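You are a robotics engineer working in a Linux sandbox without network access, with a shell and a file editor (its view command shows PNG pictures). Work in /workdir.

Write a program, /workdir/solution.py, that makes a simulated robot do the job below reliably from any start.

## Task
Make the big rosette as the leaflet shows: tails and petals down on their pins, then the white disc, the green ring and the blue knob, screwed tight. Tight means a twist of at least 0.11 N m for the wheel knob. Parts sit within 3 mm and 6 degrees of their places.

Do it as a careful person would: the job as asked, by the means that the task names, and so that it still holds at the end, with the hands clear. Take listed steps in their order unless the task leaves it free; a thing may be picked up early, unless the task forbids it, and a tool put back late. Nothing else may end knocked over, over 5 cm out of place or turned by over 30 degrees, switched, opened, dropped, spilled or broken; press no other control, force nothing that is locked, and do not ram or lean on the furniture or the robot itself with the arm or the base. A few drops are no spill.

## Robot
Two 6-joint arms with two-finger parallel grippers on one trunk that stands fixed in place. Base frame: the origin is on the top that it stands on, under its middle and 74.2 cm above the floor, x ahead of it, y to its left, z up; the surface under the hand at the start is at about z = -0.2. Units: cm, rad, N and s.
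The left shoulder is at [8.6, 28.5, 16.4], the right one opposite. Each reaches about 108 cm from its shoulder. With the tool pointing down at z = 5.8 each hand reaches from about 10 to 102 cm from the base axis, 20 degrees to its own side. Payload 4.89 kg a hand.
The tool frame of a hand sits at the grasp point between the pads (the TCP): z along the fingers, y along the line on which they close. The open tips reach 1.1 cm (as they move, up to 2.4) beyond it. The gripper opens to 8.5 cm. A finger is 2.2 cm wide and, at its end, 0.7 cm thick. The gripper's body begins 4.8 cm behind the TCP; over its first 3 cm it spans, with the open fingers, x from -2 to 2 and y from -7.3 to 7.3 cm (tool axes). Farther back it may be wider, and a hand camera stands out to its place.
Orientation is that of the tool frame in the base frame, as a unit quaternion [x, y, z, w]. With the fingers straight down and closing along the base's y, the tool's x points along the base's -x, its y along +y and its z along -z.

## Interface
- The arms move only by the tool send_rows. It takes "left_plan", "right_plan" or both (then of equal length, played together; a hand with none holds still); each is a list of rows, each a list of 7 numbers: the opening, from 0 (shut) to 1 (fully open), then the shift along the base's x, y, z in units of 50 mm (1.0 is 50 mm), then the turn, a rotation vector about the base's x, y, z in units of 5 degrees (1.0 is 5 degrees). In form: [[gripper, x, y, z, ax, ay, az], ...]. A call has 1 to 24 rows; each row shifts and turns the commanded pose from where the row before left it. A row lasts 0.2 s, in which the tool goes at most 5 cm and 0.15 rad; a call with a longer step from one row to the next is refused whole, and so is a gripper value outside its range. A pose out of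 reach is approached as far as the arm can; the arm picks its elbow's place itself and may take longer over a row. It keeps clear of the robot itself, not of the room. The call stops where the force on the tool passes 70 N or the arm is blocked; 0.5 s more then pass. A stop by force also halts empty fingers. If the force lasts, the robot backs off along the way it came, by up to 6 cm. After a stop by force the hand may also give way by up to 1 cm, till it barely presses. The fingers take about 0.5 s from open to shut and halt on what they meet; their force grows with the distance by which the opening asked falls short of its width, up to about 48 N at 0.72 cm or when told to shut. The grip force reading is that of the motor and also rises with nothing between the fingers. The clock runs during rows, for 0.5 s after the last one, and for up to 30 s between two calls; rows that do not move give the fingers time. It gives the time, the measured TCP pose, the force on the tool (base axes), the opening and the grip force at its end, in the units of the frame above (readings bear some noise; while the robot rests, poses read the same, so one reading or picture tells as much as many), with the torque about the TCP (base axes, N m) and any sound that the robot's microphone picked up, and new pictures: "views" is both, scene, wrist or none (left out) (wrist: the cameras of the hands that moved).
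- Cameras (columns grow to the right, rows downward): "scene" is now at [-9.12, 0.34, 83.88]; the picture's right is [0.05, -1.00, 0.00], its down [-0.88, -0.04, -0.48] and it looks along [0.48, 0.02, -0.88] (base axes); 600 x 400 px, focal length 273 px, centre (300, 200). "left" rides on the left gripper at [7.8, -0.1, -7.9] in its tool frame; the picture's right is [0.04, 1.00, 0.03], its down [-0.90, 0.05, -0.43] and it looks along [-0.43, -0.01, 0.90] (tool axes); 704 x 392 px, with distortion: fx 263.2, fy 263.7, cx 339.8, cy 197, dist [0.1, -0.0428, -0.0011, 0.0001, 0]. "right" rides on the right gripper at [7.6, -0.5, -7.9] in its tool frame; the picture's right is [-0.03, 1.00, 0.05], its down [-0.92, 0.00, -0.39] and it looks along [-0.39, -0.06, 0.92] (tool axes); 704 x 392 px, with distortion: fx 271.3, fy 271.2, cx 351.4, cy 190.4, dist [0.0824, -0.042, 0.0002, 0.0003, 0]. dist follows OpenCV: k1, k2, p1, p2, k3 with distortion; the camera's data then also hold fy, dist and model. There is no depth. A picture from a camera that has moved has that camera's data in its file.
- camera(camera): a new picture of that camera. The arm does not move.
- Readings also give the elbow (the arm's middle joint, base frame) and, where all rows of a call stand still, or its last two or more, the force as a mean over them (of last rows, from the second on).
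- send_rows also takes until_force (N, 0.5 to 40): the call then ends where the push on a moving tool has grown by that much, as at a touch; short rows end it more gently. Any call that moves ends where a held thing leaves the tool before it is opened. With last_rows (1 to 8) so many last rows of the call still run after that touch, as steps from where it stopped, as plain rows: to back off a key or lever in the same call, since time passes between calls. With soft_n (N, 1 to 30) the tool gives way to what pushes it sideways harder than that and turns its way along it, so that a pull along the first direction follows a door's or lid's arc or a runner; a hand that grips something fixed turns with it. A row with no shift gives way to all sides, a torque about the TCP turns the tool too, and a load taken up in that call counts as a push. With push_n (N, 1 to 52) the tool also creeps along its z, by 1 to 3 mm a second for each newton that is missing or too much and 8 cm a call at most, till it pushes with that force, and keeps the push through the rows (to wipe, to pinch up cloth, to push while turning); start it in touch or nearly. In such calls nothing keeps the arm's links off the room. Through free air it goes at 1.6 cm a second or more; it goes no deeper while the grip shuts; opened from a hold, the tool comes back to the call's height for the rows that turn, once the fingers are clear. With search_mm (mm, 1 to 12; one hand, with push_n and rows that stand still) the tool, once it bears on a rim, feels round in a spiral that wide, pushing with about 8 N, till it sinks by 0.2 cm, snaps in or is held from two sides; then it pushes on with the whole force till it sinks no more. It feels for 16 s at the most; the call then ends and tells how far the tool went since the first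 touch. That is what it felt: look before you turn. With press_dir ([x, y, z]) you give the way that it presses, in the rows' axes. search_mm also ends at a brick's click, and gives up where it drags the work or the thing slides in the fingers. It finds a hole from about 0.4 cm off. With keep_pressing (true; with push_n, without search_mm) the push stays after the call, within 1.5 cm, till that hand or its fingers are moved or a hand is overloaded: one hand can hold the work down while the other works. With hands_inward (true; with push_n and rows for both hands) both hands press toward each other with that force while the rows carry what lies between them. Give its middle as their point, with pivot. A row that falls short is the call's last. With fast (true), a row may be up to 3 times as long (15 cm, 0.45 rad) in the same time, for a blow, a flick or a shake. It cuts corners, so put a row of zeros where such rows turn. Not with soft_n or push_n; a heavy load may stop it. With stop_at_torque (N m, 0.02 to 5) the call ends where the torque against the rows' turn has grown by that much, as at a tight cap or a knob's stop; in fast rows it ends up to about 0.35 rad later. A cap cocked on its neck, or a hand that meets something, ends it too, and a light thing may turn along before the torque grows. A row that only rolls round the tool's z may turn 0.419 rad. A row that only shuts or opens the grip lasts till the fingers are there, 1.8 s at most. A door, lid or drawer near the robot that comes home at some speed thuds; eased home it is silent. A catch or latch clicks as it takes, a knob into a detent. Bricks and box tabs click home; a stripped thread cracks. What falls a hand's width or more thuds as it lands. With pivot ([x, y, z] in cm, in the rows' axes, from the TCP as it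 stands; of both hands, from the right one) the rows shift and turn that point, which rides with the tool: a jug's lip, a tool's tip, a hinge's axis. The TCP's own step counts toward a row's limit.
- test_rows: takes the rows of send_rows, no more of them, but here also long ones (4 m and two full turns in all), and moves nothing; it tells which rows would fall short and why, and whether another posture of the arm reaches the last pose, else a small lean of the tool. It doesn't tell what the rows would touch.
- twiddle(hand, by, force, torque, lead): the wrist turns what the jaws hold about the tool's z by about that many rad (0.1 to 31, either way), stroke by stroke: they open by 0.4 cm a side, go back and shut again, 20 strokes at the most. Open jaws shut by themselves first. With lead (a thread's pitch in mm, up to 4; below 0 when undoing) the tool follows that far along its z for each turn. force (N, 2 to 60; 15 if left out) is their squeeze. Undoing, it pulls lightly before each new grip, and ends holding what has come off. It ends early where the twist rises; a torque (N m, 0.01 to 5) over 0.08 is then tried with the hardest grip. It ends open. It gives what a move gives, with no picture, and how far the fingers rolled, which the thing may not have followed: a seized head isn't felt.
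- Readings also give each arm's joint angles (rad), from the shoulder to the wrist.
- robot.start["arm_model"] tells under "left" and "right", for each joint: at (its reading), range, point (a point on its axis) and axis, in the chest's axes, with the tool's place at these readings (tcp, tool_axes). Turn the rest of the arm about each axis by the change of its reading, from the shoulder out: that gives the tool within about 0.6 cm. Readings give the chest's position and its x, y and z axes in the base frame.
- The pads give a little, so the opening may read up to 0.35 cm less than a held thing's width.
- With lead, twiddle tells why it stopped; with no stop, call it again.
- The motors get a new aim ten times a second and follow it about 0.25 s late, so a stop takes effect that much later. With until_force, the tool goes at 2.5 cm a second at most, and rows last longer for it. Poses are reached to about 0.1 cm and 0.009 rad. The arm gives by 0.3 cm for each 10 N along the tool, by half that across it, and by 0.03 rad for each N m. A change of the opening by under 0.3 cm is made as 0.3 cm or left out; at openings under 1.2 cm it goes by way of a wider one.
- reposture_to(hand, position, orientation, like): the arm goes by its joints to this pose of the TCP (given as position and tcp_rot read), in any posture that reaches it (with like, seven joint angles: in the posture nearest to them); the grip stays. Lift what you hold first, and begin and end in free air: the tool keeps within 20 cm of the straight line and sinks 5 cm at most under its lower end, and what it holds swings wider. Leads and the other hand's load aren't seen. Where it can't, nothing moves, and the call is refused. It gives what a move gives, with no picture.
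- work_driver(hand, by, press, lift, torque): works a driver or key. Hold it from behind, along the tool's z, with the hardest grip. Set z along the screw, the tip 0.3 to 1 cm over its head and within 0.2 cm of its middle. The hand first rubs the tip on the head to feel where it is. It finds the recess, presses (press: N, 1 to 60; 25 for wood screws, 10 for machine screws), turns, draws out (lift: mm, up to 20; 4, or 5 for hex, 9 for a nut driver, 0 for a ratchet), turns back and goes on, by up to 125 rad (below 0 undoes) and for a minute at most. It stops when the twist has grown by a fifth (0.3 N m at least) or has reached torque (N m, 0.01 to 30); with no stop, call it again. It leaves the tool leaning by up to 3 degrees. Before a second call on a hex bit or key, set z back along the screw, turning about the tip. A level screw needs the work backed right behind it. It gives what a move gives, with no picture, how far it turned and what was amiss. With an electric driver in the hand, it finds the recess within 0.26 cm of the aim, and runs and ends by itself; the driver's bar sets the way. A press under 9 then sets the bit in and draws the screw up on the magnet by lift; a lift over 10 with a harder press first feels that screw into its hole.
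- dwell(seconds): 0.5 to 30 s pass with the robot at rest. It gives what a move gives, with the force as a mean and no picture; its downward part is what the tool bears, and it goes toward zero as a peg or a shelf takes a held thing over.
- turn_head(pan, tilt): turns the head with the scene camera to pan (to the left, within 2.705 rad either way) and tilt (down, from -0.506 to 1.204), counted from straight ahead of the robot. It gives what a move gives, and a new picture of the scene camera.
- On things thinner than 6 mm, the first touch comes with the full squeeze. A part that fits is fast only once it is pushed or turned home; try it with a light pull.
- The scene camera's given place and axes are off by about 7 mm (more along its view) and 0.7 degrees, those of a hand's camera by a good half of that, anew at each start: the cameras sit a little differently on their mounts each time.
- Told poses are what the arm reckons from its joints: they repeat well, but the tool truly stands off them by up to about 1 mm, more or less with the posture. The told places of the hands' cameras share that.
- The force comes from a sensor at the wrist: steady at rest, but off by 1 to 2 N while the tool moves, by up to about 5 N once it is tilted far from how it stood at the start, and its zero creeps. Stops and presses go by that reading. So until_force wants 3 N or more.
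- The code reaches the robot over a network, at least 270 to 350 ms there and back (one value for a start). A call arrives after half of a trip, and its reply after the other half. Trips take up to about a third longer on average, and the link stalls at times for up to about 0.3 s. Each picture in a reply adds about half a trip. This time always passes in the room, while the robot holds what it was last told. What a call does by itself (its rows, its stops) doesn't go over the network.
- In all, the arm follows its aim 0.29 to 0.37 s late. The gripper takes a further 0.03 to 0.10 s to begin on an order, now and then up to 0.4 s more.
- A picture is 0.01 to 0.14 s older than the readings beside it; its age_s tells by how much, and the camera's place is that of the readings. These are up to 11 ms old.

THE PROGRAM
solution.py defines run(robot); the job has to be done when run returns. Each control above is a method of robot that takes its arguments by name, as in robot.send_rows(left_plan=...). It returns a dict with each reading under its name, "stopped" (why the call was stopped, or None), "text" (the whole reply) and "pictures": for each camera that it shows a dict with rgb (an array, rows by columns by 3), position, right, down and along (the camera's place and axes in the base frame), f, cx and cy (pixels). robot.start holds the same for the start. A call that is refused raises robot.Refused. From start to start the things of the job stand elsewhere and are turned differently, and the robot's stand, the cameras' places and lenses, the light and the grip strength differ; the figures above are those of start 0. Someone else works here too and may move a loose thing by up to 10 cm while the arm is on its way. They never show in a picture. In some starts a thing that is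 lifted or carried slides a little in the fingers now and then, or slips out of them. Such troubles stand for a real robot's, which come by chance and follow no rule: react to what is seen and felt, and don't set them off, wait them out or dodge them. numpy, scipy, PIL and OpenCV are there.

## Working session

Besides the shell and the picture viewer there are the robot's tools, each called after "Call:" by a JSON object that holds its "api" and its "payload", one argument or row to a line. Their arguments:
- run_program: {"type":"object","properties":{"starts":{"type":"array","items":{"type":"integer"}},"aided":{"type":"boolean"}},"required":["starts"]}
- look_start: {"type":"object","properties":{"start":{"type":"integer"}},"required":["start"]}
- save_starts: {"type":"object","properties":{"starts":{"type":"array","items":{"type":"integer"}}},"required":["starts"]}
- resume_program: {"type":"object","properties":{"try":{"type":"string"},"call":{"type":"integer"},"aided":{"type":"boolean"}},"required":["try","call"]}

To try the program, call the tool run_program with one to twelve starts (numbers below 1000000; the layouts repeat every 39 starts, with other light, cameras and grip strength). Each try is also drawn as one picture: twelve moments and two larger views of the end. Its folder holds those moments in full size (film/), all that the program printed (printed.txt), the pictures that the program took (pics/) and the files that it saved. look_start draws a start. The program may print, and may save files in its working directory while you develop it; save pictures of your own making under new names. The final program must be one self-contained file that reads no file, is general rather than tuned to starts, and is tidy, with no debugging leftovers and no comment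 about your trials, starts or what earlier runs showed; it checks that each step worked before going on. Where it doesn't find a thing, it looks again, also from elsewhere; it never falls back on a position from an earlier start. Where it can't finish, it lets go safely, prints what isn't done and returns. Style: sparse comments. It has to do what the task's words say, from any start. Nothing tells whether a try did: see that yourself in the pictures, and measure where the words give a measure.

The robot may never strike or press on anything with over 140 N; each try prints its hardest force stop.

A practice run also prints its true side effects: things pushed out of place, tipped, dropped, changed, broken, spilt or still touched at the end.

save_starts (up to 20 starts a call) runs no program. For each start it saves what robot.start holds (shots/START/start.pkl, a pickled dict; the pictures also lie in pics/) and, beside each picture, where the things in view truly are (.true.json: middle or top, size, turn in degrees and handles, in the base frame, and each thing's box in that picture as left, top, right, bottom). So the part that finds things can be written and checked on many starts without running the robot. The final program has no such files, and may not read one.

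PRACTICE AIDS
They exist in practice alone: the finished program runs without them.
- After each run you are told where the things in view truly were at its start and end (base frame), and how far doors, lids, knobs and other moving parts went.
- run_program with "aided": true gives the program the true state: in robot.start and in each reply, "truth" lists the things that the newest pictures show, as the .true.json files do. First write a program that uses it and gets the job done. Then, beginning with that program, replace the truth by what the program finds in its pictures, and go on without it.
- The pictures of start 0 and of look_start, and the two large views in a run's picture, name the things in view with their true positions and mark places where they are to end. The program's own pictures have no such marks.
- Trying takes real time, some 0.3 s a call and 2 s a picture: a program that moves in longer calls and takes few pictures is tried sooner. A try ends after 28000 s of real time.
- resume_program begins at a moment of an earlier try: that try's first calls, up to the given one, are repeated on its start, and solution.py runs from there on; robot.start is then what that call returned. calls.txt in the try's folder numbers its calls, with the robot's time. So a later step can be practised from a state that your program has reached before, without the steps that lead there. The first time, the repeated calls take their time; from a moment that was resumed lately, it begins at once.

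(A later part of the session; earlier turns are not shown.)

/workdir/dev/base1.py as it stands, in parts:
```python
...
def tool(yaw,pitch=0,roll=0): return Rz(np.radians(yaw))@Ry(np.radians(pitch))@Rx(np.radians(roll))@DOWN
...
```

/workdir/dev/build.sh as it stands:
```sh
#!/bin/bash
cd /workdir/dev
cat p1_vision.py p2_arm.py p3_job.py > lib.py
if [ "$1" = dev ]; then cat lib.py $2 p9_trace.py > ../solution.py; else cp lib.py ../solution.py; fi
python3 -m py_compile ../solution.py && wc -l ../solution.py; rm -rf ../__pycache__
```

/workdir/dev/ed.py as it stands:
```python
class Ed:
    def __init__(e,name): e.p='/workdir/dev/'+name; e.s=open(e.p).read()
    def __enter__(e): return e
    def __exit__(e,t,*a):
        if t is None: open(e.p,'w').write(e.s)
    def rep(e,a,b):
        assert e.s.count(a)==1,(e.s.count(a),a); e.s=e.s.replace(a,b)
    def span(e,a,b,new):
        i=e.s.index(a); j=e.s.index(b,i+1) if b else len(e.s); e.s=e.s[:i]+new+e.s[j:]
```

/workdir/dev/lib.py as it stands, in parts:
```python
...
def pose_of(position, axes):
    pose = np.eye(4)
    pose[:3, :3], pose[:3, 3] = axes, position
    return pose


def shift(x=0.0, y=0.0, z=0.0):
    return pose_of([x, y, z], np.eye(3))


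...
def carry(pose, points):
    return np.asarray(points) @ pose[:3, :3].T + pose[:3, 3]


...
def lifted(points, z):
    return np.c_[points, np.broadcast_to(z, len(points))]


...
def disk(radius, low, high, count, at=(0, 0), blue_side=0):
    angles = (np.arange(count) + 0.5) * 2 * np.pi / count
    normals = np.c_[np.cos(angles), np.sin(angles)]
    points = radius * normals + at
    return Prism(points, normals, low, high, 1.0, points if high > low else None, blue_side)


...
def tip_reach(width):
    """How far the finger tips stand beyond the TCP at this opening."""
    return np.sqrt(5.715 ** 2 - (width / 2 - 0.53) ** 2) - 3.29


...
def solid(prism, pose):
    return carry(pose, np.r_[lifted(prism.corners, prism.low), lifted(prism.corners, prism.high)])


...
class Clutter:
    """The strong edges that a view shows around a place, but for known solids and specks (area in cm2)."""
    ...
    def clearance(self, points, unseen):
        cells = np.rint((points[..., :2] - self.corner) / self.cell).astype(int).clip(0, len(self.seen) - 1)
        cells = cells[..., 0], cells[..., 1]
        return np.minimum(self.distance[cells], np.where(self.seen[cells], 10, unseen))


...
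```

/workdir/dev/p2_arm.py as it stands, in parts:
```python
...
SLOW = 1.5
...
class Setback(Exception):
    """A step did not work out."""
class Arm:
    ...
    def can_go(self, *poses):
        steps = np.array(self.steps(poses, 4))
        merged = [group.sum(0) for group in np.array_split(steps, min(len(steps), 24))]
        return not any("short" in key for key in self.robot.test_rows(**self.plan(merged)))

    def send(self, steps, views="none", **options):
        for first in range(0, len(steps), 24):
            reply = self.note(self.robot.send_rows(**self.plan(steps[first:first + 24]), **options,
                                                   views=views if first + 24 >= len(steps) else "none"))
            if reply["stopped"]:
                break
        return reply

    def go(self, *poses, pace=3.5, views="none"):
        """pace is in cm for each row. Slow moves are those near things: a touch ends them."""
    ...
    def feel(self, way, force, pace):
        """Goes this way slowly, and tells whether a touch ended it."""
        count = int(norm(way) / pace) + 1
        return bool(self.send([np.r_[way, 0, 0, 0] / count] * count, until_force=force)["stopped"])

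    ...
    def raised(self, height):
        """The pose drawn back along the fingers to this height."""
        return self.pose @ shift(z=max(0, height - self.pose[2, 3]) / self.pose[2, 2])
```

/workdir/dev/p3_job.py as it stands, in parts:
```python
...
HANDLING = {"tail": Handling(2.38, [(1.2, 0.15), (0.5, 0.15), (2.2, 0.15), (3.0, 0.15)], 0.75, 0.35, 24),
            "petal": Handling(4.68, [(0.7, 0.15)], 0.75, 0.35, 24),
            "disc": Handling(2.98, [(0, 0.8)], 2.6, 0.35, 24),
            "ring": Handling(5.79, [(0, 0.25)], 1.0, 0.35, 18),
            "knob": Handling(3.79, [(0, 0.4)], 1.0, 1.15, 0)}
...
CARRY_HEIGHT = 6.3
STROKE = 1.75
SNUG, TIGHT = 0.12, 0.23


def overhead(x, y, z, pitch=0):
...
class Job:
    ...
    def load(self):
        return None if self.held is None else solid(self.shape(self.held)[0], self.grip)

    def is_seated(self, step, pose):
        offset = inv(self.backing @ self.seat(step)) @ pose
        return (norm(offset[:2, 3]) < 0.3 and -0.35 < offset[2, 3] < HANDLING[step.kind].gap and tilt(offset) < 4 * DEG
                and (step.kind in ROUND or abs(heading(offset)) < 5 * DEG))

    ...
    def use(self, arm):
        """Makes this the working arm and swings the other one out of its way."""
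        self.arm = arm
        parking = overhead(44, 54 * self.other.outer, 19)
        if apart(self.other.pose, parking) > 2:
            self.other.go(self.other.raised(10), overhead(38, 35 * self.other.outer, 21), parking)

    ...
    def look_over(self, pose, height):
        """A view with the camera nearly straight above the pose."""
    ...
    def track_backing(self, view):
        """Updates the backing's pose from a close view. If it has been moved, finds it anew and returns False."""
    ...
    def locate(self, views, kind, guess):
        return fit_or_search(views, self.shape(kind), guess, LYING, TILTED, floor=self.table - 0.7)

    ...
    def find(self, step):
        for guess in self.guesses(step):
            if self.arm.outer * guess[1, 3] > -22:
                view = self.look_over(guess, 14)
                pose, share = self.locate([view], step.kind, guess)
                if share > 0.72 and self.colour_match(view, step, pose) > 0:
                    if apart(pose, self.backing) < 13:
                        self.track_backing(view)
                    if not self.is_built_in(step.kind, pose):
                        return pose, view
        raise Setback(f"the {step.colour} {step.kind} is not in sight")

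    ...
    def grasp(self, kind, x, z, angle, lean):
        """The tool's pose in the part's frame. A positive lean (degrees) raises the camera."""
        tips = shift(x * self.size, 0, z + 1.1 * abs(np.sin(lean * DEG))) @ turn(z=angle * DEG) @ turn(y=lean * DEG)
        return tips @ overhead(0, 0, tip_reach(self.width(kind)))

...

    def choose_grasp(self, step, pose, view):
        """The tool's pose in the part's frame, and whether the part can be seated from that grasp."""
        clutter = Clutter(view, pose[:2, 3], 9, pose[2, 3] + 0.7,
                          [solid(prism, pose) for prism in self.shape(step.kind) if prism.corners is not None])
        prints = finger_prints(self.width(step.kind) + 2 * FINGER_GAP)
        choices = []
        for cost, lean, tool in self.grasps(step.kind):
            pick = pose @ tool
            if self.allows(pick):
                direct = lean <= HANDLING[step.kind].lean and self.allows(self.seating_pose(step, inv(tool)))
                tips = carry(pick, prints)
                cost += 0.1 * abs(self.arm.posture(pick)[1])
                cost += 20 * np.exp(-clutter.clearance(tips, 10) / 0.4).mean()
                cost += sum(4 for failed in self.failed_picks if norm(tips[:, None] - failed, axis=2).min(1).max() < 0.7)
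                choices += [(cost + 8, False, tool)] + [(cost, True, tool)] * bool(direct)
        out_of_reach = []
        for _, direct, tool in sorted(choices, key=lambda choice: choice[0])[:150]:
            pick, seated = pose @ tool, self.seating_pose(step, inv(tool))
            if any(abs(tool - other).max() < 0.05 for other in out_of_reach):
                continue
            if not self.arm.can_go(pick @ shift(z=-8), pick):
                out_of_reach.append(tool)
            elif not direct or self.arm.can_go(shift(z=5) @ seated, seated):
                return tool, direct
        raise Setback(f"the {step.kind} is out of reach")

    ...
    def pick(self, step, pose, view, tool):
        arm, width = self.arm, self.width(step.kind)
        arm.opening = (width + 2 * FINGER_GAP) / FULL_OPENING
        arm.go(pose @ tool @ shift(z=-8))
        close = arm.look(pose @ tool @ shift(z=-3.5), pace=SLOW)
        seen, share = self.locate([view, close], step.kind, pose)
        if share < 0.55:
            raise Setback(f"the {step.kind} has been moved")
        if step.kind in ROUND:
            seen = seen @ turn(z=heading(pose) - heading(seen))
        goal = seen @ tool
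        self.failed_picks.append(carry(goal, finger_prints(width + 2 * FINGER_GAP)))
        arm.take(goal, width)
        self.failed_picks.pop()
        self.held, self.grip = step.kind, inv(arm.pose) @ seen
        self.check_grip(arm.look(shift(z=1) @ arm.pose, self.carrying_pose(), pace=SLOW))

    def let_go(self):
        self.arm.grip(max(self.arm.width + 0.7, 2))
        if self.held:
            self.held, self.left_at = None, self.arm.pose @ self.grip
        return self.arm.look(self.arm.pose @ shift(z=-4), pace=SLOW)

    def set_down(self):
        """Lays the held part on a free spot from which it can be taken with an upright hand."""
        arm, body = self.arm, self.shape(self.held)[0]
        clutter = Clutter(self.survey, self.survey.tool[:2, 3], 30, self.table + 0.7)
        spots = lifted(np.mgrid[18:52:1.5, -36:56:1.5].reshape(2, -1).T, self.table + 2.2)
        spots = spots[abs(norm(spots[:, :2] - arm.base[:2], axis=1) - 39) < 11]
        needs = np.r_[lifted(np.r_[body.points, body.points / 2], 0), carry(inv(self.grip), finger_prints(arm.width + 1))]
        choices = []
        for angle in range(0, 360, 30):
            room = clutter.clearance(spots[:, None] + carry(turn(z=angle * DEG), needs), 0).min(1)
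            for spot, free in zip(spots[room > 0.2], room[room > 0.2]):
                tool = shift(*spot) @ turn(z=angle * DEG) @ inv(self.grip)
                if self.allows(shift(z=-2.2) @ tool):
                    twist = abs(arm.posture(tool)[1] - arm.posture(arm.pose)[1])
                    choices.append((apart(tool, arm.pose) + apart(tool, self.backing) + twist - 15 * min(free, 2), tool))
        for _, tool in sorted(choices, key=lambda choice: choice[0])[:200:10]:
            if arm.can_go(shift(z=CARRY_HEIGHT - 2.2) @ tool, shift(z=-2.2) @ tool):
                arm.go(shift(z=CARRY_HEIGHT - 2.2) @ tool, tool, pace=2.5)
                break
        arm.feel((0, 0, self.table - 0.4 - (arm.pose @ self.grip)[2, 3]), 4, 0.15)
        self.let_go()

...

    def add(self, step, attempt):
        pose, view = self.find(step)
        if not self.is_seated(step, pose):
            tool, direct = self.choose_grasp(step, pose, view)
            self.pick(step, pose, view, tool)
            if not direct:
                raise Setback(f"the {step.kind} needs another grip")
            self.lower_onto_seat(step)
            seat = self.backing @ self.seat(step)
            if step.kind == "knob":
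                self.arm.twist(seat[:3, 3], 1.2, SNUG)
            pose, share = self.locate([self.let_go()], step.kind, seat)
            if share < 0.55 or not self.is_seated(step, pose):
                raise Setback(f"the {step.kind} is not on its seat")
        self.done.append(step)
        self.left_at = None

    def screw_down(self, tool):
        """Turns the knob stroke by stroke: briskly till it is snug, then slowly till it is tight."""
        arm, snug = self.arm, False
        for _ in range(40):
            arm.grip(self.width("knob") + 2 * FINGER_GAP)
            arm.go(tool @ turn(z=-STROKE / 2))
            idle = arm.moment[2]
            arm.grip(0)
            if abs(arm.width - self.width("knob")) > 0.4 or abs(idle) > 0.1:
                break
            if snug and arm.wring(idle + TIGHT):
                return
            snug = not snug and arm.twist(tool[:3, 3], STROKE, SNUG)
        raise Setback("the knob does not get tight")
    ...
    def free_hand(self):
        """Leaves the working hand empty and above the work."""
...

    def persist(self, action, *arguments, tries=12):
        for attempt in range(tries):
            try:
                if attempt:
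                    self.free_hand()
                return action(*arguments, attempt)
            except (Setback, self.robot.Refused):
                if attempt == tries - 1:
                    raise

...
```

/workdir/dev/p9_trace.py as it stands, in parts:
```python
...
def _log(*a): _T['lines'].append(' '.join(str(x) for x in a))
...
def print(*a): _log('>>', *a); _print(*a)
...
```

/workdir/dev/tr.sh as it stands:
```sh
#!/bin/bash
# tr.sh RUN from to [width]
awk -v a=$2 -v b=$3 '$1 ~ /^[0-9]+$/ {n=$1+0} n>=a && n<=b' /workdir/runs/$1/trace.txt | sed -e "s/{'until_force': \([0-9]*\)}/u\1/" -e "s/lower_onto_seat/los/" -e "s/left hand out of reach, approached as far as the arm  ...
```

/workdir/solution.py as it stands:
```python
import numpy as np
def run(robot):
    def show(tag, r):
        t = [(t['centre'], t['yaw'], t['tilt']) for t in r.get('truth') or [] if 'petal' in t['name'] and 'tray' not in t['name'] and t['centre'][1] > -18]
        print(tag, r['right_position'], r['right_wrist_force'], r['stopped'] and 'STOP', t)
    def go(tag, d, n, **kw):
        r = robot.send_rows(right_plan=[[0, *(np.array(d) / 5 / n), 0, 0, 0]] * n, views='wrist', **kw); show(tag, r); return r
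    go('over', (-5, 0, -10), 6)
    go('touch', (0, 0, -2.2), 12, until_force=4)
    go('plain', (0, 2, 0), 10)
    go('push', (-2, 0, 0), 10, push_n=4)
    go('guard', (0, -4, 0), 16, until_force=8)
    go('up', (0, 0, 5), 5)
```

```bash
cd /workdir/dev && python3 - <<'E'
from ed import Ed
with Ed('p3_job.py') as e:
    e.rep('''        goal = seen @ tool
        self.failed_picks.append''','''        goal = seen @ tool if arm.can_go(seen @ tool) else shift(*(seen - pose)[:3, 3]) @ pose @ tool
        self.failed_picks.append''')
    e.rep('''    def let_go(self):''','''    def drag_clear(self, step, pose, view, tool):
        """Draws the part into the open, with the shut fingers bearing on its top."""
        arm, shape = self.arm, self.shape(step.kind)
        rim = carry(pose, lifted(np.vstack([shape[0].points + out * shape[0].normals for out in (0, 0.7, 1.4)]), 0))
        ways = lifted(disk(2.5, 0, 0, 24).points, 0)
        clutter = self.clutter_around(step, pose, view)
        cost = sum(np.exp(-clutter.clearance(rim + share * ways[:, None], 10) / 0.4).mean(1) for share in (0.5, 1))
        cost += 0.01 * abs(norm(pose[:2, 3] + ways[:, :2] - arm.base[:2], axis=1) - EASY_REACH)
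        way = ways[np.argmin(cost)]
        above = pose @ pose_of((0, 0, shape[-1].high + 1.5), tool[:3, :3]) @ shift(z=-tip_reach(0))
        arm.opening = 0.0
        arm.go(above @ shift(z=-6))
        arm.go(above, pace=SLOW)
        self.left_at, self.failed_picks = shift(*way) @ pose, []
        if arm.feel((0, 0, -2.8), 4, 0.2):
            arm.send([np.zeros(6)] * 3 + [np.r_[way, 0, 0, 0] / 12] * 12, push_n=4, press_dir=[0, 0, -1])
        arm.go(arm.raised(9), pace=2)

    def let_go(self):''')
    e.rep('''    def choose_grasp(self, step, pose, view):
        """The tool's pose in the part's frame, and whether the part can be seated from that grasp."""
        clutter = Clutter(view, pose[:2, 3], 9, pose[2, 3] + 0.7,
                          [solid(prism, pose) for prism in self.shape(step.kind) if prism.corners is not None])
''','''    def clutter_around(self, step, pose, view):
        return Clutter(view, pose[:2, 3], 10, pose[2, 3] + 0.7,
                       [solid(prism, pose) for prism in self.shape(step.kind) if prism.corners is not None])

    def choose_grasp(self, step, pose, view):
        """The tool's pose in the part's frame, and whether the part can be seated from that grasp."""
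        clutter = self.clutter_around(step, pose, view)
''')
    e.rep("axis=1) - 39) < 11]","axis=1) - EASY_REACH) < 11]")
    e.rep("STROKE = 1.75\n","EASY_REACH = 39\nSTROKE = 1.75\n")
    e.rep('''            self.pick(step, pose, view, tool)
            if not direct''','''            if sum(norm(prints.mean(0) - pose[:3, 3]) < 4 for prints in self.failed_picks) >= 2:
                self.drag_clear(step, pose, view, tool)
                raise Setback(f"the {step.kind} is hemmed in")
            self.pick(step, pose, view, tool)
            if not direct''')
    e.rep('''    def add(self, step, attempt):
''','''    def add(self, step, attempt):
        if attempt % 6 == 5 and self.left_at is not None and abs(self.left_at[1, 3]) < CROSS_REACH:
            self.use(self.other)
''')
    e.rep("guess[1, 3] > -22:","guess[1, 3] > -CROSS_REACH:")
    e.rep("EASY_REACH = 39\n","EASY_REACH, CROSS_REACH = 39, 22\n")
    e.rep('''        self.done.append(step)
        self.left_at = None
''','''        self.done.append(step)
        self.left_at, self.failed_picks = None, []

    def inspect(self, kind, attempt):
        """Takes the parts of this kind that are no longer on their seats off the list of what is done."""
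        view = self.look_over(self.backing @ shift(7 * (kind == "tail"), attempt), 14)
        if not self.track_backing(view):
            raise Setback("the backing has been moved")
        for step in [step for step in self.done if step.kind == kind]:
            seat = self.backing @ self.seat(step)
            pose, share = self.locate([view], kind, seat)
            if share < 0.55 or not self.is_seated(step, pose):
                _log("INSPECT", step, share)
                self.done.remove(step)
                self.left_at = seat
''')
    e.span('''    def persist(self''', None, '''    def persist(self, action, *arguments):
        for attempt in range(TRIES):
            try:
                if attempt:
                    self.free_hand()
                return action(*arguments, attempt)
            except (Setback, self.robot.Refused):
                if attempt == TRIES - 1:
                    raise

    def missing(self, kinds=HANDLING):
        return [step for step in self.steps if step.kind in kinds and step not in self.done]

    def build_layer(self, kind):
        for _ in range(3):
            for step in self.missing([kind]):
                self.persist(self.add, step)
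            self.persist(self.inspect, kind)
            if not self.missing([kind]):
                return
        for step in self.missing([kind]):
            self.persist(self.add, step)

    def run(self):
        for arm in self.arms:
            arm.go(shift(min(0, 36 - arm.pose[0, 3]), 0, 1) @ arm.pose)
        self.persist(self.read_leaflet)
        self.persist(self.calibrate, self.right)
        self.persist(self.calibrate, self.left)
        self.persist(self.make_room)
        for kind in HANDLING:
            self.build_layer(kind)
        self.persist(self.tighten)

    def withdraw(self, attempt):
        self.free_hand()
        for arm in self.arms:
            arm.go(arm.raised(16), pace=2)


def run(robot):
    job = Job(robot)
    try:
        job.run()
    except (Setback, robot.Refused) as setback:
        left = [f"{step.colour} {step.kind}" for step in job.missing()] if job.steps else ["all parts"]
        print(f"Not done: {', '.join(left + ['tightening the knob'])}. Reason: {setback}.")
    try:
        job.persist(job.withdraw)
    except (Setback, robot.Refused) as setback:
        print(f"The hands are not clear: {setback}.")
''')
    e.rep("SNUG, TIGHT = 0.12, 0.23\n","SNUG, TIGHT = 0.12, 0.23\nTRIES = 16\n")
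E
./build.sh dev p4_drop.py
```

```text
1304 ../solution.py
```

Call:
{"api": "run_program", "payload": {
  "starts": [3,1,5,8],
  "aided": true
}}

```text
start 3: the program ran to its end; ended at 941 s after 384 calls; force stops 0; side effects: none; picture: runs/024_start3/film.png
truly, at the start (base frame, cm): rosette backing middle [30.5, 10.7, 1.5], turned -84.0 degrees; rosette petal middle [29.7, -15.8, 0.7], turned -94.0 degrees; rosette petal middle [30.9, -26.7, 0.7], turned -84.0 degrees; rosette petal middle [38.4, -15.8, 0.7], turned -72.0 degrees; rosette petal middle [38.7, -25.9, 0.7], turned -84.0 degrees; rosette petal middle [45.5, -14.7, 0.7], turned -84.0 degrees; rosette petal middle [46.5, -25.0, 0.7], turned -84.0 degrees; rosette tail middle [27.8, 39.0, 0.7], turned 10.0 degrees; rosette tail middle [26.6, 33.2, 0.7], turned -177.0 degrees; rosette disc middle [39.4, 39.5, 0.4], turned -96.0 degrees; rosette ring middle [40.6, 26.9, 0.1], turned 68.0 degrees; wheel knob middle [13.9, 23.2, -0.2], turned -114.0 degrees; big rosette leaflet middle [61.2, 9.5, 12.4], turned -84.0 degrees; petal tray middle [38.2, -20.7, -0.1], turned -84.0 degrees; rosette parts tray middle [32.9, 35.3, -0.1], turned -87.0 degrees
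truly, at the end (base frame, cm): rosette backing middle [36.5, -3.3, 1.5], turned -86.0 degrees; rosette petal middle [29.7, -15.8, 0.7], turned -94.0 degrees; rosette petal middle [30.9, -26.7, 0.7], turned -84.0 degrees; rosette petal middle [35.9, -7.0, 1.1], turned -177.0 degrees; rosette petal middle [38.7, -25.9, 0.7], turned -84.0 degrees; rosette petal middle [45.5, -14.7, 0.7], turned -84.0 degrees; rosette petal middle [46.5, -25.0, 0.7], turned -84.0 degrees; rosette tail middle [28.9, -0.1, 0.3], turned 170.0 degrees; rosette tail middle [28.6, -3.8, 0.3], turned -177.0 degrees; rosette tail middle [29.3, -7.5, 0.3], turned -163.0 degrees; rosette disc middle [39.1, 39.4, 0.4], turned -96.0 degrees; rosette ring middle [40.3, 26.8, 0.1], turned 67.0 degrees; wheel knob middle [13.9, 23.2, -0.2], turned -114.0 degrees; petal tray middle [38.2, -20.7, -0.1], turned -84.0 degrees; rosette parts tray middle [32.6, 35.2, -0.1], turned -87.0 degrees; big rosette leaflet middle [61.2, 9.5, 12.4], turned -84.0 degrees
@ 65 something is in the way of the fingers
@ 197 something is in the way of the fingers
@ 209 something is in the way of the fingers
@ 219 the petal is hemmed in
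@ 233 something is in the way of the fingers
@ 248 the fingers have missed
@ 262 the petal is hemmed in
@ 276 something is in the way of the fingers
@ 290 the fingers have missed
@ 304 the petal is hemmed in
@ 318 something is in the way of the fingers
@ 331 the fingers have missed
@ 343 the petal is hemmed in
@ 356 something is in the way of the fingers
@ 367 the fingers have missed
@ 379 the petal is hemmed in
Not done: orange petal, orange petal, orange petal, orange petal, orange petal, orange petal, white disc, green ring, blue knob, tightening the knob. Reason: the petal is hemmed in.
calls 384 cpu 48

start 1: the program ran to its end; ended at 2207 s after 892 calls; force stops 0; side effects: none; picture: runs/024_start1/film.png
truly, at the start (base frame, cm): rosette backing middle [27.7, 2.9, 1.6], turned -57.0 degrees; rosette petal middle [29.2, -25.0, 0.9], turned -94.0 degrees; rosette petal middle [28.4, -35.3, 0.9], turned -94.0 degrees; rosette petal middle [37.5, -25.7, 0.9], turned -94.0 degrees; rosette petal middle [36.7, -35.9, 0.9], turned -94.0 degrees; rosette petal middle [45.7, -26.3, 0.9], turned -94.0 degrees; rosette petal middle [44.1, -37.1, 0.9], turned -78.0 degrees; rosette tail middle [31.6, 41.1, 1.0], turned 175.0 degrees; rosette tail middle [29.3, 35.7, 1.0], turned -9.0 degrees; rosette tail middle [30.5, 29.3, 1.0], turned 175.0 degrees; rosette disc middle [45.2, 34.2, 0.6], turned 44.0 degrees; rosette ring middle [44.2, 23.5, 0.3], turned 102.0 degrees; wheel knob middle [28.3, 22.2, 0.5], turned -13.0 degrees; big rosette leaflet middle [62.7, 1.9, 12.5], turned -91.0 degrees; rosette parts tray middle [37.2, 30.5, 0.1], turned -95.0 degrees; petal tray middle [37.1, -30.8, 0.1], turned -94.0 degrees
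truly, at the end (base frame, cm): rosette backing middle [28.0, 2.8, 1.6], turned -60.0 degrees; rosette petal middle [26.7, 2.0, 1.2], turned -150.0 degrees; rosette petal middle [31.1, -0.5, 1.2], turned -88.0 degrees; rosette petal middle [35.4, 7.0, 1.2], turned 30.0 degrees; rosette petal middle [26.7, 7.1, 1.2], turned 148.0 degrees; rosette petal middle [35.4, 2.0, 1.2], turned -31.0 degrees; rosette petal middle [31.0, 9.6, 1.2], turned 89.0 degrees; rosette tail middle [19.5, 2.3, 0.4], turned -165.0 degrees; rosette tail middle [21.0, -1.2, 0.4], turned -151.0 degrees; rosette tail middle [23.3, -4.3, 0.4], turned -136.0 degrees; rosette disc middle [31.0, 4.5, 2.4], turned -80.0 degrees; rosette ring middle [31.0, 4.5, 2.6], turned -105.0 degrees; wheel knob middle [31.0, 4.5, 3.8], turned 166.0 degrees; petal tray middle [37.1, -30.8, 0.1], turned -94.0 degrees; rosette parts tray middle [39.0, 28.9, 0.1], turned -103.0 degrees; big rosette leaflet middle [62.7, 1.9, 12.5], turned -91.0 degrees
@ 107 something is in the way of the fingers
@ 117 something is in the way of the fingers
@ 127 the tail is hemmed in
@ 220 something is in the way of the fingers
@ 233 something is in the way of the fingers
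@ 243 the petal is hemmed in
@ 344 the right arm is held up
@ 364 the right arm is held up
@ 386 the right arm is held up
@ 406 the right arm is held up
@ 519 the fingers have missed
@ 532 something is in the way of the fingers
@ 542 the petal is hemmed in
@ 595 something is in the way of the fingers
@ 608 something is in the way of the fingers
@ 620 the petal is hemmed in
calls 892 cpu 81

start 5: the program ran to its end; ended at 1871 s after 753 calls; force stops 0; side effects: none; picture: runs/024_start5/film.png
truly, at the start (base frame, cm): rosette backing middle [34.8, 8.0, 2.1], turned -79.0 degrees; rosette petal middle [27.8, -14.6, 1.4], turned 81.0 degrees; rosette petal middle [26.7, -24.8, 1.4], turned -95.0 degrees; rosette petal middle [36.4, -15.5, 1.4], turned -128.0 degrees; rosette petal middle [35.3, -24.1, 1.4], turned 93.0 degrees; rosette petal middle [43.1, -15.7, 1.4], turned 76.0 degrees; rosette petal middle [42.7, -26.1, 1.4], turned -95.0 degrees; rosette tail middle [31.9, 45.2, 1.2], turned 143.0 degrees; rosette tail middle [33.3, 39.0, 1.2], turned 138.0 degrees; rosette tail middle [36.1, 49.3, 1.2], turned 138.0 degrees; rosette disc middle [47.5, 43.2, 1.0], turned -125.0 degrees; rosette ring middle [44.5, 30.3, 0.7], turned 143.0 degrees; wheel knob middle [28.0, 32.9, 0.9], turned 134.0 degrees; big rosette leaflet middle [62.3, 9.0, 13.0], turned -95.0 degrees; rosette parts tray middle [38.1, 39.1, 0.4], turned -107.0 degrees; petal tray middle [35.2, -19.8, 0.5], turned -95.0 degrees
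truly, at the end (base frame, cm): rosette backing middle [34.5, 8.0, 2.1], turned -78.0 degrees; rosette petal middle [39.5, 13.6, 1.7], turned 72.0 degrees; rosette petal middle [42.9, 9.9, 1.7], turned 14.0 degrees; rosette petal middle [34.5, 12.5, 1.7], turned 132.0 degrees; rosette petal middle [36.5, -0.7, 0.1], turned -115.0 degrees; rosette petal middle [32.9, 7.7, 1.7], turned -171.0 degrees; rosette petal middle [43.9, 1.2, 0.1], turned -47.0 degrees; rosette tail middle [26.1, 10.2, 0.9], turned 176.0 degrees; rosette tail middle [26.4, 6.3, 0.9], turned -168.0 degrees; rosette tail middle [27.7, 2.6, 0.9], turned -154.0 degrees; rosette disc middle [37.9, 8.7, 2.9], turned 68.0 degrees; rosette ring middle [37.9, 8.6, 3.1], turned 59.0 degrees; wheel knob middle [37.9, 8.7, 5.1], turned -134.0 degrees; petal tray middle [35.2, -19.8, 0.5], turned -95.0 degrees; big rosette leaflet middle [62.3, 9.0, 13.0], turned -95.0 degrees; rosette parts tray middle [38.1, 39.1, 0.4], turned -107.0 degrees
@ 387 the disc has been moved
@ 459 the knob needs another grip
@ 494 something is in the way of the fingers
@ 535 the fingers have missed
@ 549 the fingers have missed
@ 563 the fingers have missed
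@ 577 the fingers have missed
@ 590 the fingers have missed
@ 604 the fingers have missed
@ 618 the fingers have missed
@ 631 the fingers have missed
@ 647 the fingers have missed
@ 663 the fingers have missed
@ 679 the fingers have missed
@ 694 the fingers have missed
@ 707 the fingers have missed
@ 721 the fingers have missed
@ 734 the fingers have missed
@ 747 the fingers have missed
Not done: tightening the knob. Reason: the fingers have missed.
calls 753 cpu 85

start 8: the program ran to its end; ended at 1679 s after 703 calls; force stops 0; side effects: none; picture: runs/024_start8/film.png
truly, at the start (base frame, cm): rosette backing middle [34.7, 4.3, 1.4], turned 81.0 degrees; rosette petal middle [23.0, -23.0, 0.6], turned -123.0 degrees; rosette petal middle [23.1, -34.5, 0.6], turned -117.0 degrees; rosette petal middle [32.2, -21.7, 0.6], turned -93.0 degrees; rosette petal middle [32.6, -33.2, 0.6], turned 73.0 degrees; rosette petal middle [42.1, -20.9, 0.6], turned 152.0 degrees; rosette petal middle [40.7, -36.0, 0.6], turned 8.0 degrees; rosette tail middle [34.7, 37.4, 0.7], turned -178.0 degrees; rosette tail middle [35.0, 31.5, 0.7], turned -8.0 degrees; rosette tail middle [32.1, 26.0, 0.7], turned -19.0 degrees; rosette disc middle [46.9, 31.5, 0.4], turned 126.0 degrees; rosette ring middle [44.8, 17.6, 0.1], turned -69.0 degrees; wheel knob middle [18.0, 22.1, -0.2], turned 94.0 degrees; rosette parts tray middle [37.7, 27.4, -0.1], turned -100.0 degrees; big rosette leaflet middle [61.4, 2.5, 12.4], turned -94.0 degrees; petal tray middle [32.0, -27.4, -0.2], turned -93.0 degrees
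truly, at the end (base frame, cm): rosette backing middle [35.0, 3.5, 1.4], turned 87.0 degrees; rosette petal middle [29.0, -0.6, 1.0], turned -119.0 degrees; rosette petal middle [33.8, -0.8, 1.0], turned -64.0 degrees; rosette petal middle [26.6, 3.9, 1.0], turned 179.0 degrees; rosette petal middle [34.3, 7.8, 1.0], turned 56.0 degrees; rosette petal middle [29.3, 8.1, 1.0], turned 118.0 degrees; rosette petal middle [36.5, 3.4, 1.0], turned -3.0 degrees; rosette tail middle [42.3, -0.6, 0.2], turned -18.0 degrees; rosette tail middle [43.0, 3.1, 0.2], turned -3.0 degrees; rosette tail middle [42.7, 6.9, 0.2], turned 12.0 degrees; rosette disc middle [31.5, 3.7, 2.1], turned 29.0 degrees; rosette ring middle [31.4, 3.7, 2.4], turned 52.0 degrees; wheel knob middle [31.6, 3.6, 3.6], turned -43.0 degrees; petal tray middle [32.0, -27.4, -0.2], turned -93.0 degrees; rosette parts tray middle [37.4, 27.1, -0.1], turned -101.0 degrees; big rosette leaflet middle [61.4, 2.5, 12.4], turned -94.0 degrees
@ 280 something is in the way of the fingers
@ 291 the fingers have missed
@ 303 the petal is hemmed in
@ 534 the knob needs another grip
calls 703 cpu 61
```

```bash
cd /workdir && grep -n -E "DROP|SETBACK|INSPECT|GAP" runs/024_start5/trace.txt | cut -c1-150 | head -40; dev/tr.sh 024_start5 358 392 150 | grep -v "every row"
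```

```text
60:DROP tail []
89:GAP Step(colour='white', kind='tail', seat=1) 0.07
112:DROP tail [([26.9, 22.3, 0.1], -71.0, 0)]
141:GAP Step(colour='orange', kind='tail', seat=0) 0.05
163:DROP tail [([37.3, 44.5, 1.2], 110.0, 166)]
193:GAP Step(colour='green', kind='tail', seat=2) 0.05
204:INSPECT Step(colour='green', kind='tail', seat=2) 0.8484848484848485
215:INSPECT Step(colour='green', kind='tail', seat=2) 0.8814814814814814
226:INSPECT Step(colour='green', kind='tail', seat=2) 0.8484848484848485
252:DROP petal [([33.2, 7.6, 1.7], -168.0, 0)]
279:DROP petal [([35.5, -22.0, 1.1], 65.0, 9)]
311:GAP Step(colour='orange', kind='petal', seat=1) 0.01
333:DROP petal [([42.0, 2.4, 1.2], -24.0, 23)]
365:GAP Step(colour='orange', kind='petal', seat=2) 0.11
387:DROP petal [([41.3, 5.9, 2.5], 1.0, 0), ([41.5, 4.8, 1.7], -51.0, 0)]
418:GAP Step(colour='orange', kind='petal', seat=3) 0.08
439:DROP petal [([37.8, 11.5, 2.4], 59.0, 3), ([43.3, 9.7, 1.7], 12.0, 0)]
469:GAP Step(colour='orange', kind='petal', seat=4) 0.07
493:DROP petal [([35.0, 10.5, 2.5], 121.0, 1), ([33.3, 7.6, 1.7], -168.0, 0)]
523:GAP Step(colour='orange', kind='petal', seat=5) 0.06
544:!! SETBACK the disc has been moved
566:DROP disc []
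594:GAP Step(colour='white', kind='disc', seat=0) 0.0
622:DROP ring [([38.4, 8.7, 3.1], 50.0, 0)]
647:!! SETBACK the knob needs another grip
675:DROP knob [([39.7, -0.2, 0.9], 48.0, 17)]
692:!! SETBACK something is in the way of the fingers
717:GAP Step(colour='blue', kind='knob', seat=0) 0.75
727:INSPECT Step(colour='blue', kind='knob', seat=0) 0.6347517730496455
736:INSPECT Step(colour='blue', kind='knob', seat=0) 0.5992907801418441
745:INSPECT Step(colour='blue', kind='knob', seat=0) 0.7719298245614035
762:!! SETBACK the fingers have missed
778:!! SETBACK the fingers have missed
794:!! SETBACK the fingers have missed
810:!! SETBACK the fingers have missed
825:!! SETBACK the fingers have missed
841:!! SETBACK the fingers have missed
857:!! SETBACK the fingers have missed
872:!! SETBACK the fingers have missed
890:!! SETBACK the fingers have missed
358 t857 free_hand/let_go/grip r  p [34.61,11.34,8.52] w 1.99 F [-0.1,0.1,0.5] M [-0.03,-0.01,-0.04] 
359 t859 free_hand/let_go/look r u10 p [34.63,11.32,12.51] w 1.99 F [-0.3,0.1,0.1] M [-0.02,0.0,-0.03] 
360 t861 build_layer/free_hand r  p [34.63,11.32,12.5] w 1.99 F [-0.3,0.2,0.1] M [-0.04,0.0,-0.03] 
361 t865 guesses/look_over/look r  p [39.95,10.72,18.94] w 1.99 F [-0.2,0.0,0.7] M [-0.02,-0.02,-0.01] 
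362 t868 find/look_over/look r  p [40.05,10.55,13.99] w 1.99 F [-0.3,-0.2,1.7] M [0.02,-0.01,0.01] 
   fit 1090 build_layer/find/locate [362] share 1.00 at [35.04,10.48,2.04] yaw 120.9 tilt 0.4 d [-0.02,-0.0,0.05] [0.0,-0.0,0.3]
   fit 1091 build_layer/find/track_backing [362] share 0.73 at [38.29,8.59,-0.27] yaw -168.5 tilt 0.0 d [-0.01,0.05,0.0] [-0.0,-0.0,0.1]
365 t875 build_layer/pick r  p [34.65,11.19,12.31] w 5.39 F [0.4,0.1,1.1] M [-0.02,0.07,-0.02] 
366 t878 build_layer/pick/look r u10 p [34.66,11.03,7.89] w 5.39 F [-0.2,-0.2,0.9] M [0.0,-0.01,0.0] 
   fit 1104 build_layer/pick/locate [362,366] share 0.96 at [35.04,10.49,2.05] yaw 120.8 tilt 0.5 d [0.01,-0.0,0.01] [0.0,0.1,-0.1]
368 t880 build_layer/pick/take r u10 p [34.65,11.14,6.15] w 5.39 F [-0.1,0.0,1.1] M [-0.03,-0.01,0.0] 
369 t883 pick/take/feel r u4 p [34.65,11.03,4.31] w 5.39 F [-0.2,0.3,1.3] M [-0.06,-0.01,-0.01] 
370 t885 pick/take/grip r  p [34.64,11.03,4.33] w 4.51 F [-0.2,0.0,1.7] M [-0.03,-0.01,-0.01] 
371 t888 build_layer/pick/look r u10 p [34.67,11.06,8.31] w 4.51 F [-0.2,-0.1,0.0] M [0.0,-0.01,-0.05] 
   fit 1105 build_layer/pick/check_grip [371] share 0.95 at [34.99,10.48,6.03] yaw 120.9 tilt 1.1 d [-0.0,0.04,-0.02] [0.0,0.6,0.0]
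372 t890 los/line_up/look r  p [34.46,12.88,8.34] w 4.51 F [-0.3,-0.6,0.8] M [0.09,-0.03,-0.03] 
   fit 1106 los/line_up/check_grip [372] share 1.00 at [34.84,12.43,6.01] yaw 131.8 tilt 0.3 d [0.01,0.0,-0.01] [0.0,0.2,-0.0]
   fit 1107 los/line_up/track_backing [372] share 0.79 at [38.24,8.62,-0.28] yaw -168.7 tilt 0.0 d [0.04,-0.03,-0.01] [0.0,0.0,-0.2]
373 t894 los/line_up/look r u10 p [34.46,12.88,4.8] w 4.51 F [-0.2,-0.5,1.0] M [0.06,0.01,-0.01] 
   fit 1120 los/line_up/check_grip [373] share 1.00 at [34.86,12.43,2.55] yaw 131.3 tilt 0.3 d [-0.02,-0.0,0.02] [0.0,0.1,0.0]
   fit 1121 los/line_up/track_backing [373] share 0.75 at [38.24,8.64,-0.27] yaw -168.8 tilt 0.0 d [-0.0,-0.02,0.02] [-0.0,0.0,-0.1]
374 t897 build_layer/los r u10 p [34.37,12.97,4.7] w 4.51 F [-0.4,0.2,1.1] M [-0.05,-0.03,0.0] 
375 t898 build_layer/los/settle r  p [34.45,12.97,4.69] w 4.51 F [-0.3,0.2,1.0] M [-0.04,0.0,-0.02] 
376 t902 build_layer/los/feel r u7 p [34.47,12.99,3.64] w 4.51 F [-0.4,-0.2,2.6] M [-0.02,0.01,-0.01] {STOP row 16 (rig'}
   fit 1134 build_layer/los/check_grip [377] share 0.95 at [34.87,12.52,1.36] yaw 130.6 tilt 0.4 d [-0.01,-0.0,0.01] [0.0,0.1,-0.1]
GAP Step(colour='orange',kind='petal',seat=5) 0.06
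378 t905 build_layer/let_go/grip r  p [34.48,12.88,3.64] w 5.21 F [-0.4,0.1,1.1] M [-0.04,-0.01,-0.02] 
379 t907 build_layer/let_go/look r u10 p [34.55,12.88,7.58] w 5.21 F [-0.1,0.4,0.5] M [-0.07,0.01,-0.01] 
   fit 1135 build_layer/locate [379] share 0.92 at [34.89,12.55,1.27] yaw 130.5 tilt 0.0 d [0.03,-0.05,-0.0] [-0.0,0.0,-0.7]
380 t912 inspect/look_over/look r  p [43.26,8.78,14.05] w 5.21 F [-0.7,0.5,1.0] M [-0.12,-0.08,-0.02] 
   fit 1136 build_layer/inspect/track_backing [380] share 0.85 at [38.24,8.62,-0.27] yaw -168.6 tilt 0.0 d [0.01,0.01,-0.0] [-0.0,0.0,0.2]
   fit 1149 build_layer/inspect/locate [380] share 0.93 at [33.2,7.56,1.24] yaw -168.3 tilt 0.0 d [0.03,0.04,-0.03] [0.0,-0.0,0.3]
   fit 1150 build_layer/inspect/locate [380] share 0.97 at [36.49,3.76,1.28] yaw -112.1 tilt 0.0 d [0.05,-0.1,-0.0] [0.0,-0.0,-3.5]
   fit 1151 build_layer/inspect/locate [380] share 0.96 at [41.56,4.76,1.28] yaw -51.3 tilt 0.0 d [-0.02,-0.06,-0.0] [-0.0,0.0,-2.7]
   fit 1152 build_layer/inspect/locate [380] share 0.94 at [43.29,9.7,1.25] yaw 12.6 tilt 0.0 d [0.04,0.06,-0.03] [-0.0,-0.0,1.2]
   fit 1153 build_layer/inspect/locate [380] share 0.94 at [39.88,13.52,1.27] yaw 71.4 tilt 0.0 d [0.05,0.0,-0.01] [0.0,0.0,0.0]
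   fit 1154 build_layer/inspect/locate [380] share 0.98 at [34.87,12.54,1.27] yaw 130.5 tilt 0.0 d [0.04,-0.06,-0.0] [-0.0,-0.0,-0.9]
381 t919 guesses/lookouts/use r  p [44.03,-54.16,18.94] w 5.21 F [-0.9,0.3,1.0] M [-0.06,-0.09,-0.03] 
382 t922 guesses/lookouts/look l  p [32.94,35.96,32.02] w 3.01 F [0.6,0.4,-0.2] M [-0.04,0.1,-0.02] 
383 t926 find/look_over/look l  p [52.62,43.14,13.96] w 3.01 F [-0.1,0.1,-0.2] M [0.0,-0.03,-0.01] 
   fit 1175 build_layer/find/locate [383] share 0.99 at [47.51,43.19,0.12] yaw -0.0 tilt 0.0 d [-0.06,0.0,-0.07] [-0.0,0.0,-0.0]
386 t929 build_layer/pick l  p [47.47,43.18,11.26] w 3.81 F [0.7,0.2,0.0] M [0.01,0.09,-0.02] 
387 t932 build_layer/pick/look l u10 p [47.49,43.21,6.76] w 3.81 F [0.2,0.2,-0.1] M [-0.01,0.02,-0.01] 
   fit 1176 build_layer/pick/locate [383,387] share 0.14 at [47.51,43.19,0.14] yaw -0.0 tilt 0.0 d [0.0,-0.0,0.02] [-0.0,-0.0,-0.0]
!! SETBACK the disc has been moved
388 t934 build_layer/free_hand l  p [47.51,43.22,9.01] w 3.81 F [0.4,0.1,-0.7] M [0.0,0.04,-0.01] 
389 t938 guesses/lookouts/look l  p [33.0,35.99,32.01] w 3.81 F [0.3,0.5,-0.1] M [-0.07,0.04,-0.02] 
390 t942 find/look_over/look l  p [47.18,40.11,13.98] w 3.81 F [0.2,0.1,0.4] M [-0.02,0.03,-0.02] 
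   fit 1207 build_layer/find/locate [390] share 1.00 at [42.16,40.11,0.12] yaw 0.0 tilt 0.0 d [-0.06,-0.04,0.13] [-0.0,-0.0,-0.0]
```

```bash
cd /workdir && cat > dev/tt.py <<'E'
# tt.py RUN name from to : prints true moves of things between calls
import sys,pickle,numpy as np
T=pickle.load(open(f'/workdir/runs/{sys.argv[1]}/trace.pkl','rb')); last=None
for i,c in enumerate(T['calls']):
    if not int(sys.argv[3])<=i<=int(sys.argv[4]) or not c[2] or not c[2].get('pictures'): continue
    s=sorted((t['name'][-5:],*t['centre'],t['yaw'],t['tilt']) for t in c[2].get('truth') or [] if any(n in t['name'] for n in sys.argv[2].split(',')) and 'tray' not in t['name'])
    new=[x for x in s if not any(x[0]==y[0] and np.abs(np.array(x[1:4])-y[1:4]).max()<0.25 and abs(x[5]-y[5])<3 for y in last or [])]
    if new: print(i,*new)
    last=s+(last or [])[:30]
E
python3 dev/tt.py 024_start5 petal,disc,knob,ring 380 540; dev/tr.sh 024_start5 399 412 150 | grep -v "every row"
```

```text
380 (' disc', 47.5, 43.2, 1.0, -125.0, 0) (' knob', 28.0, 32.9, 0.9, 134.0, 0) (' ring', 44.5, 30.3, 0.7, 143.0, 0) ('petal', 33.3, 7.6, 1.7, -168.0, 0) ('petal', 34.9, 12.6, 1.7, 131.0, 0) ('petal', 36.5, 3.8, 1.7, -112.0, 0) ('petal', 39.9, 13.6, 1.7, 71.0, 0) ('petal', 41.6, 4.8, 1.7, -51.0, 0) ('petal', 43.3, 9.7, 1.7, 12.0, 0)
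387 (' disc', 42.2, 40.1, 1.0, -129.0, 0)
399 (' disc', 42.1, 40.1, 6.8, -139.0, 0)
400 (' disc', 38.2, 2.0, 6.8, 111.0, 0)
406 (' disc', 38.8, -1.6, 1.7, 106.0, 15) ('petal', 36.8, -0.2, 0.9, -114.0, 15) ('petal', 42.7, 2.5, 1.2, -47.0, 21)
419 (' disc', 39.0, -3.4, 8.1, 106.0, 15)
420 (' disc', 38.2, 2.1, 6.8, 66.0, 0)
424 (' disc', 38.3, 8.7, 2.9, 66.0, 0) ('petal', 42.9, 2.1, 1.7, -46.0, 1)
426 ('petal', 43.0, 1.9, 1.0, -45.0, 16)
438 (' ring', 44.4, 30.3, 6.5, 143.0, 0)
439 (' ring', 38.2, 2.2, 6.5, 54.0, 0)
445 (' ring', 38.4, 8.7, 3.1, 50.0, 0)
459 (' knob', 28.4, 33.4, 6.7, 134.0, 0)
465 (' knob', 30.0, 20.9, 0.4, 104.0, 0)
477 (' knob', 29.9, 20.9, 6.7, 104.0, 0)
478 (' knob', 38.3, 2.2, 6.7, 34.0, 1)
484 (' knob', 39.7, -0.2, 0.9, 48.0, 17) ('petal', 36.5, -0.7, 0.1, -115.0, 0)
507 (' knob', 41.3, -0.4, 7.2, 48.0, 17)
508 (' knob', 38.2, 2.2, 6.8, -64.0, 2)
512 (' knob', 38.4, 8.7, 5.2, -65.0, 1) ('petal', 43.7, 1.8, 1.0, -48.0, 15)
399 t958 build_layer/pick/look l u10 p [42.2,40.08,9.25] w 2.62 F [0.5,0.0,-0.7] M [0.0,0.04,-0.03] 
   fit 1209 build_layer/pick/check_grip [399] share 0.98 at [42.14,40.1,6.04] yaw 0.1 tilt 0.3 d [0.01,-0.04,-0.01] [-0.1,0.2,0.0]
400 t963 los/line_up/look l  p [38.18,1.98,9.3] w 2.62 F [0.4,0.4,-0.6] M [-0.04,0.05,-0.02] 
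   fit 1210 los/line_up/check_grip [400] share 0.98 at [38.16,2.01,6.06] yaw -109.8 tilt 0.3 d [0.01,-0.01,-0.02] [-0.1,-0.0,-0.0]
   fit 1211 los/line_up/track_backing [400] share 0.86 at [38.23,8.71,-0.27] yaw -168.4 tilt 0.0 d [-0.02,-0.08,0.0] [0.0,-0.0,0.2]
401 t965 build_layer/los l  p [38.25,4.72,9.26] w 2.62 F [0.1,-0.4,-0.8] M [0.08,-0.01,-0.03] 
402 t966 build_layer/los l  p [38.25,4.71,9.26] w 3.11 F [0.4,-0.2,-0.3] M [0.05,0.02,-0.03] 
403 t968 build_layer/los/grip l  p [38.25,4.71,9.25] w 0.0 F [0.2,-0.2,-0.4] M [0.06,0.01,-0.04] 
DROP disc []
404 t969 build_layer/free_hand l u10 p [38.25,4.71,9.25] w 0.0 F [0.4,-0.4,-0.4] M [0.09,0.02,-0.03] 
405 t971 free_hand/let_go/grip l  p [38.24,4.7,9.37] w 1.99 F [0.4,0.0,-0.5] M [0.03,0.05,-0.04] 
406 t974 free_hand/let_go/look l u10 p [38.23,4.72,13.32] w 1.99 F [0.8,0.1,-0.4] M [0.0,0.1,-0.04] 
407 t975 build_layer/free_hand l  p [38.23,4.71,13.32] w 1.99 F [0.7,0.1,-0.4] M [0.02,0.08,-0.04] 
408 t979 guesses/look_over/look l  p [43.18,4.74,19.07] w 1.99 F [0.2,-0.1,-0.3] M [0.04,0.01,-0.04] 
409 t982 find/look_over/look l  p [43.86,-1.49,13.96] w 1.99 F [0.0,0.2,0.0] M [-0.01,-0.01,-0.02] 
   fit 1251 build_layer/find/locate [409] share 0.96 at [38.79,-1.42,0.84] yaw 0.1 tilt 15.1 d [0.0,0.06,-0.01] [0.0,-0.0,-0.0]
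   fit 1252 build_layer/find/track_backing [409] share 0.77 at [38.26,8.69,-0.27] yaw -168.4 tilt 0.0 d [-0.03,0.02,-0.0] [-0.0,0.0,-0.0]
412 t986 build_layer/pick l  p [38.99,-4.28,11.59] w 3.81 F [0.7,0.6,-0.7] M [-0.04,0.09,-0.01] 
```

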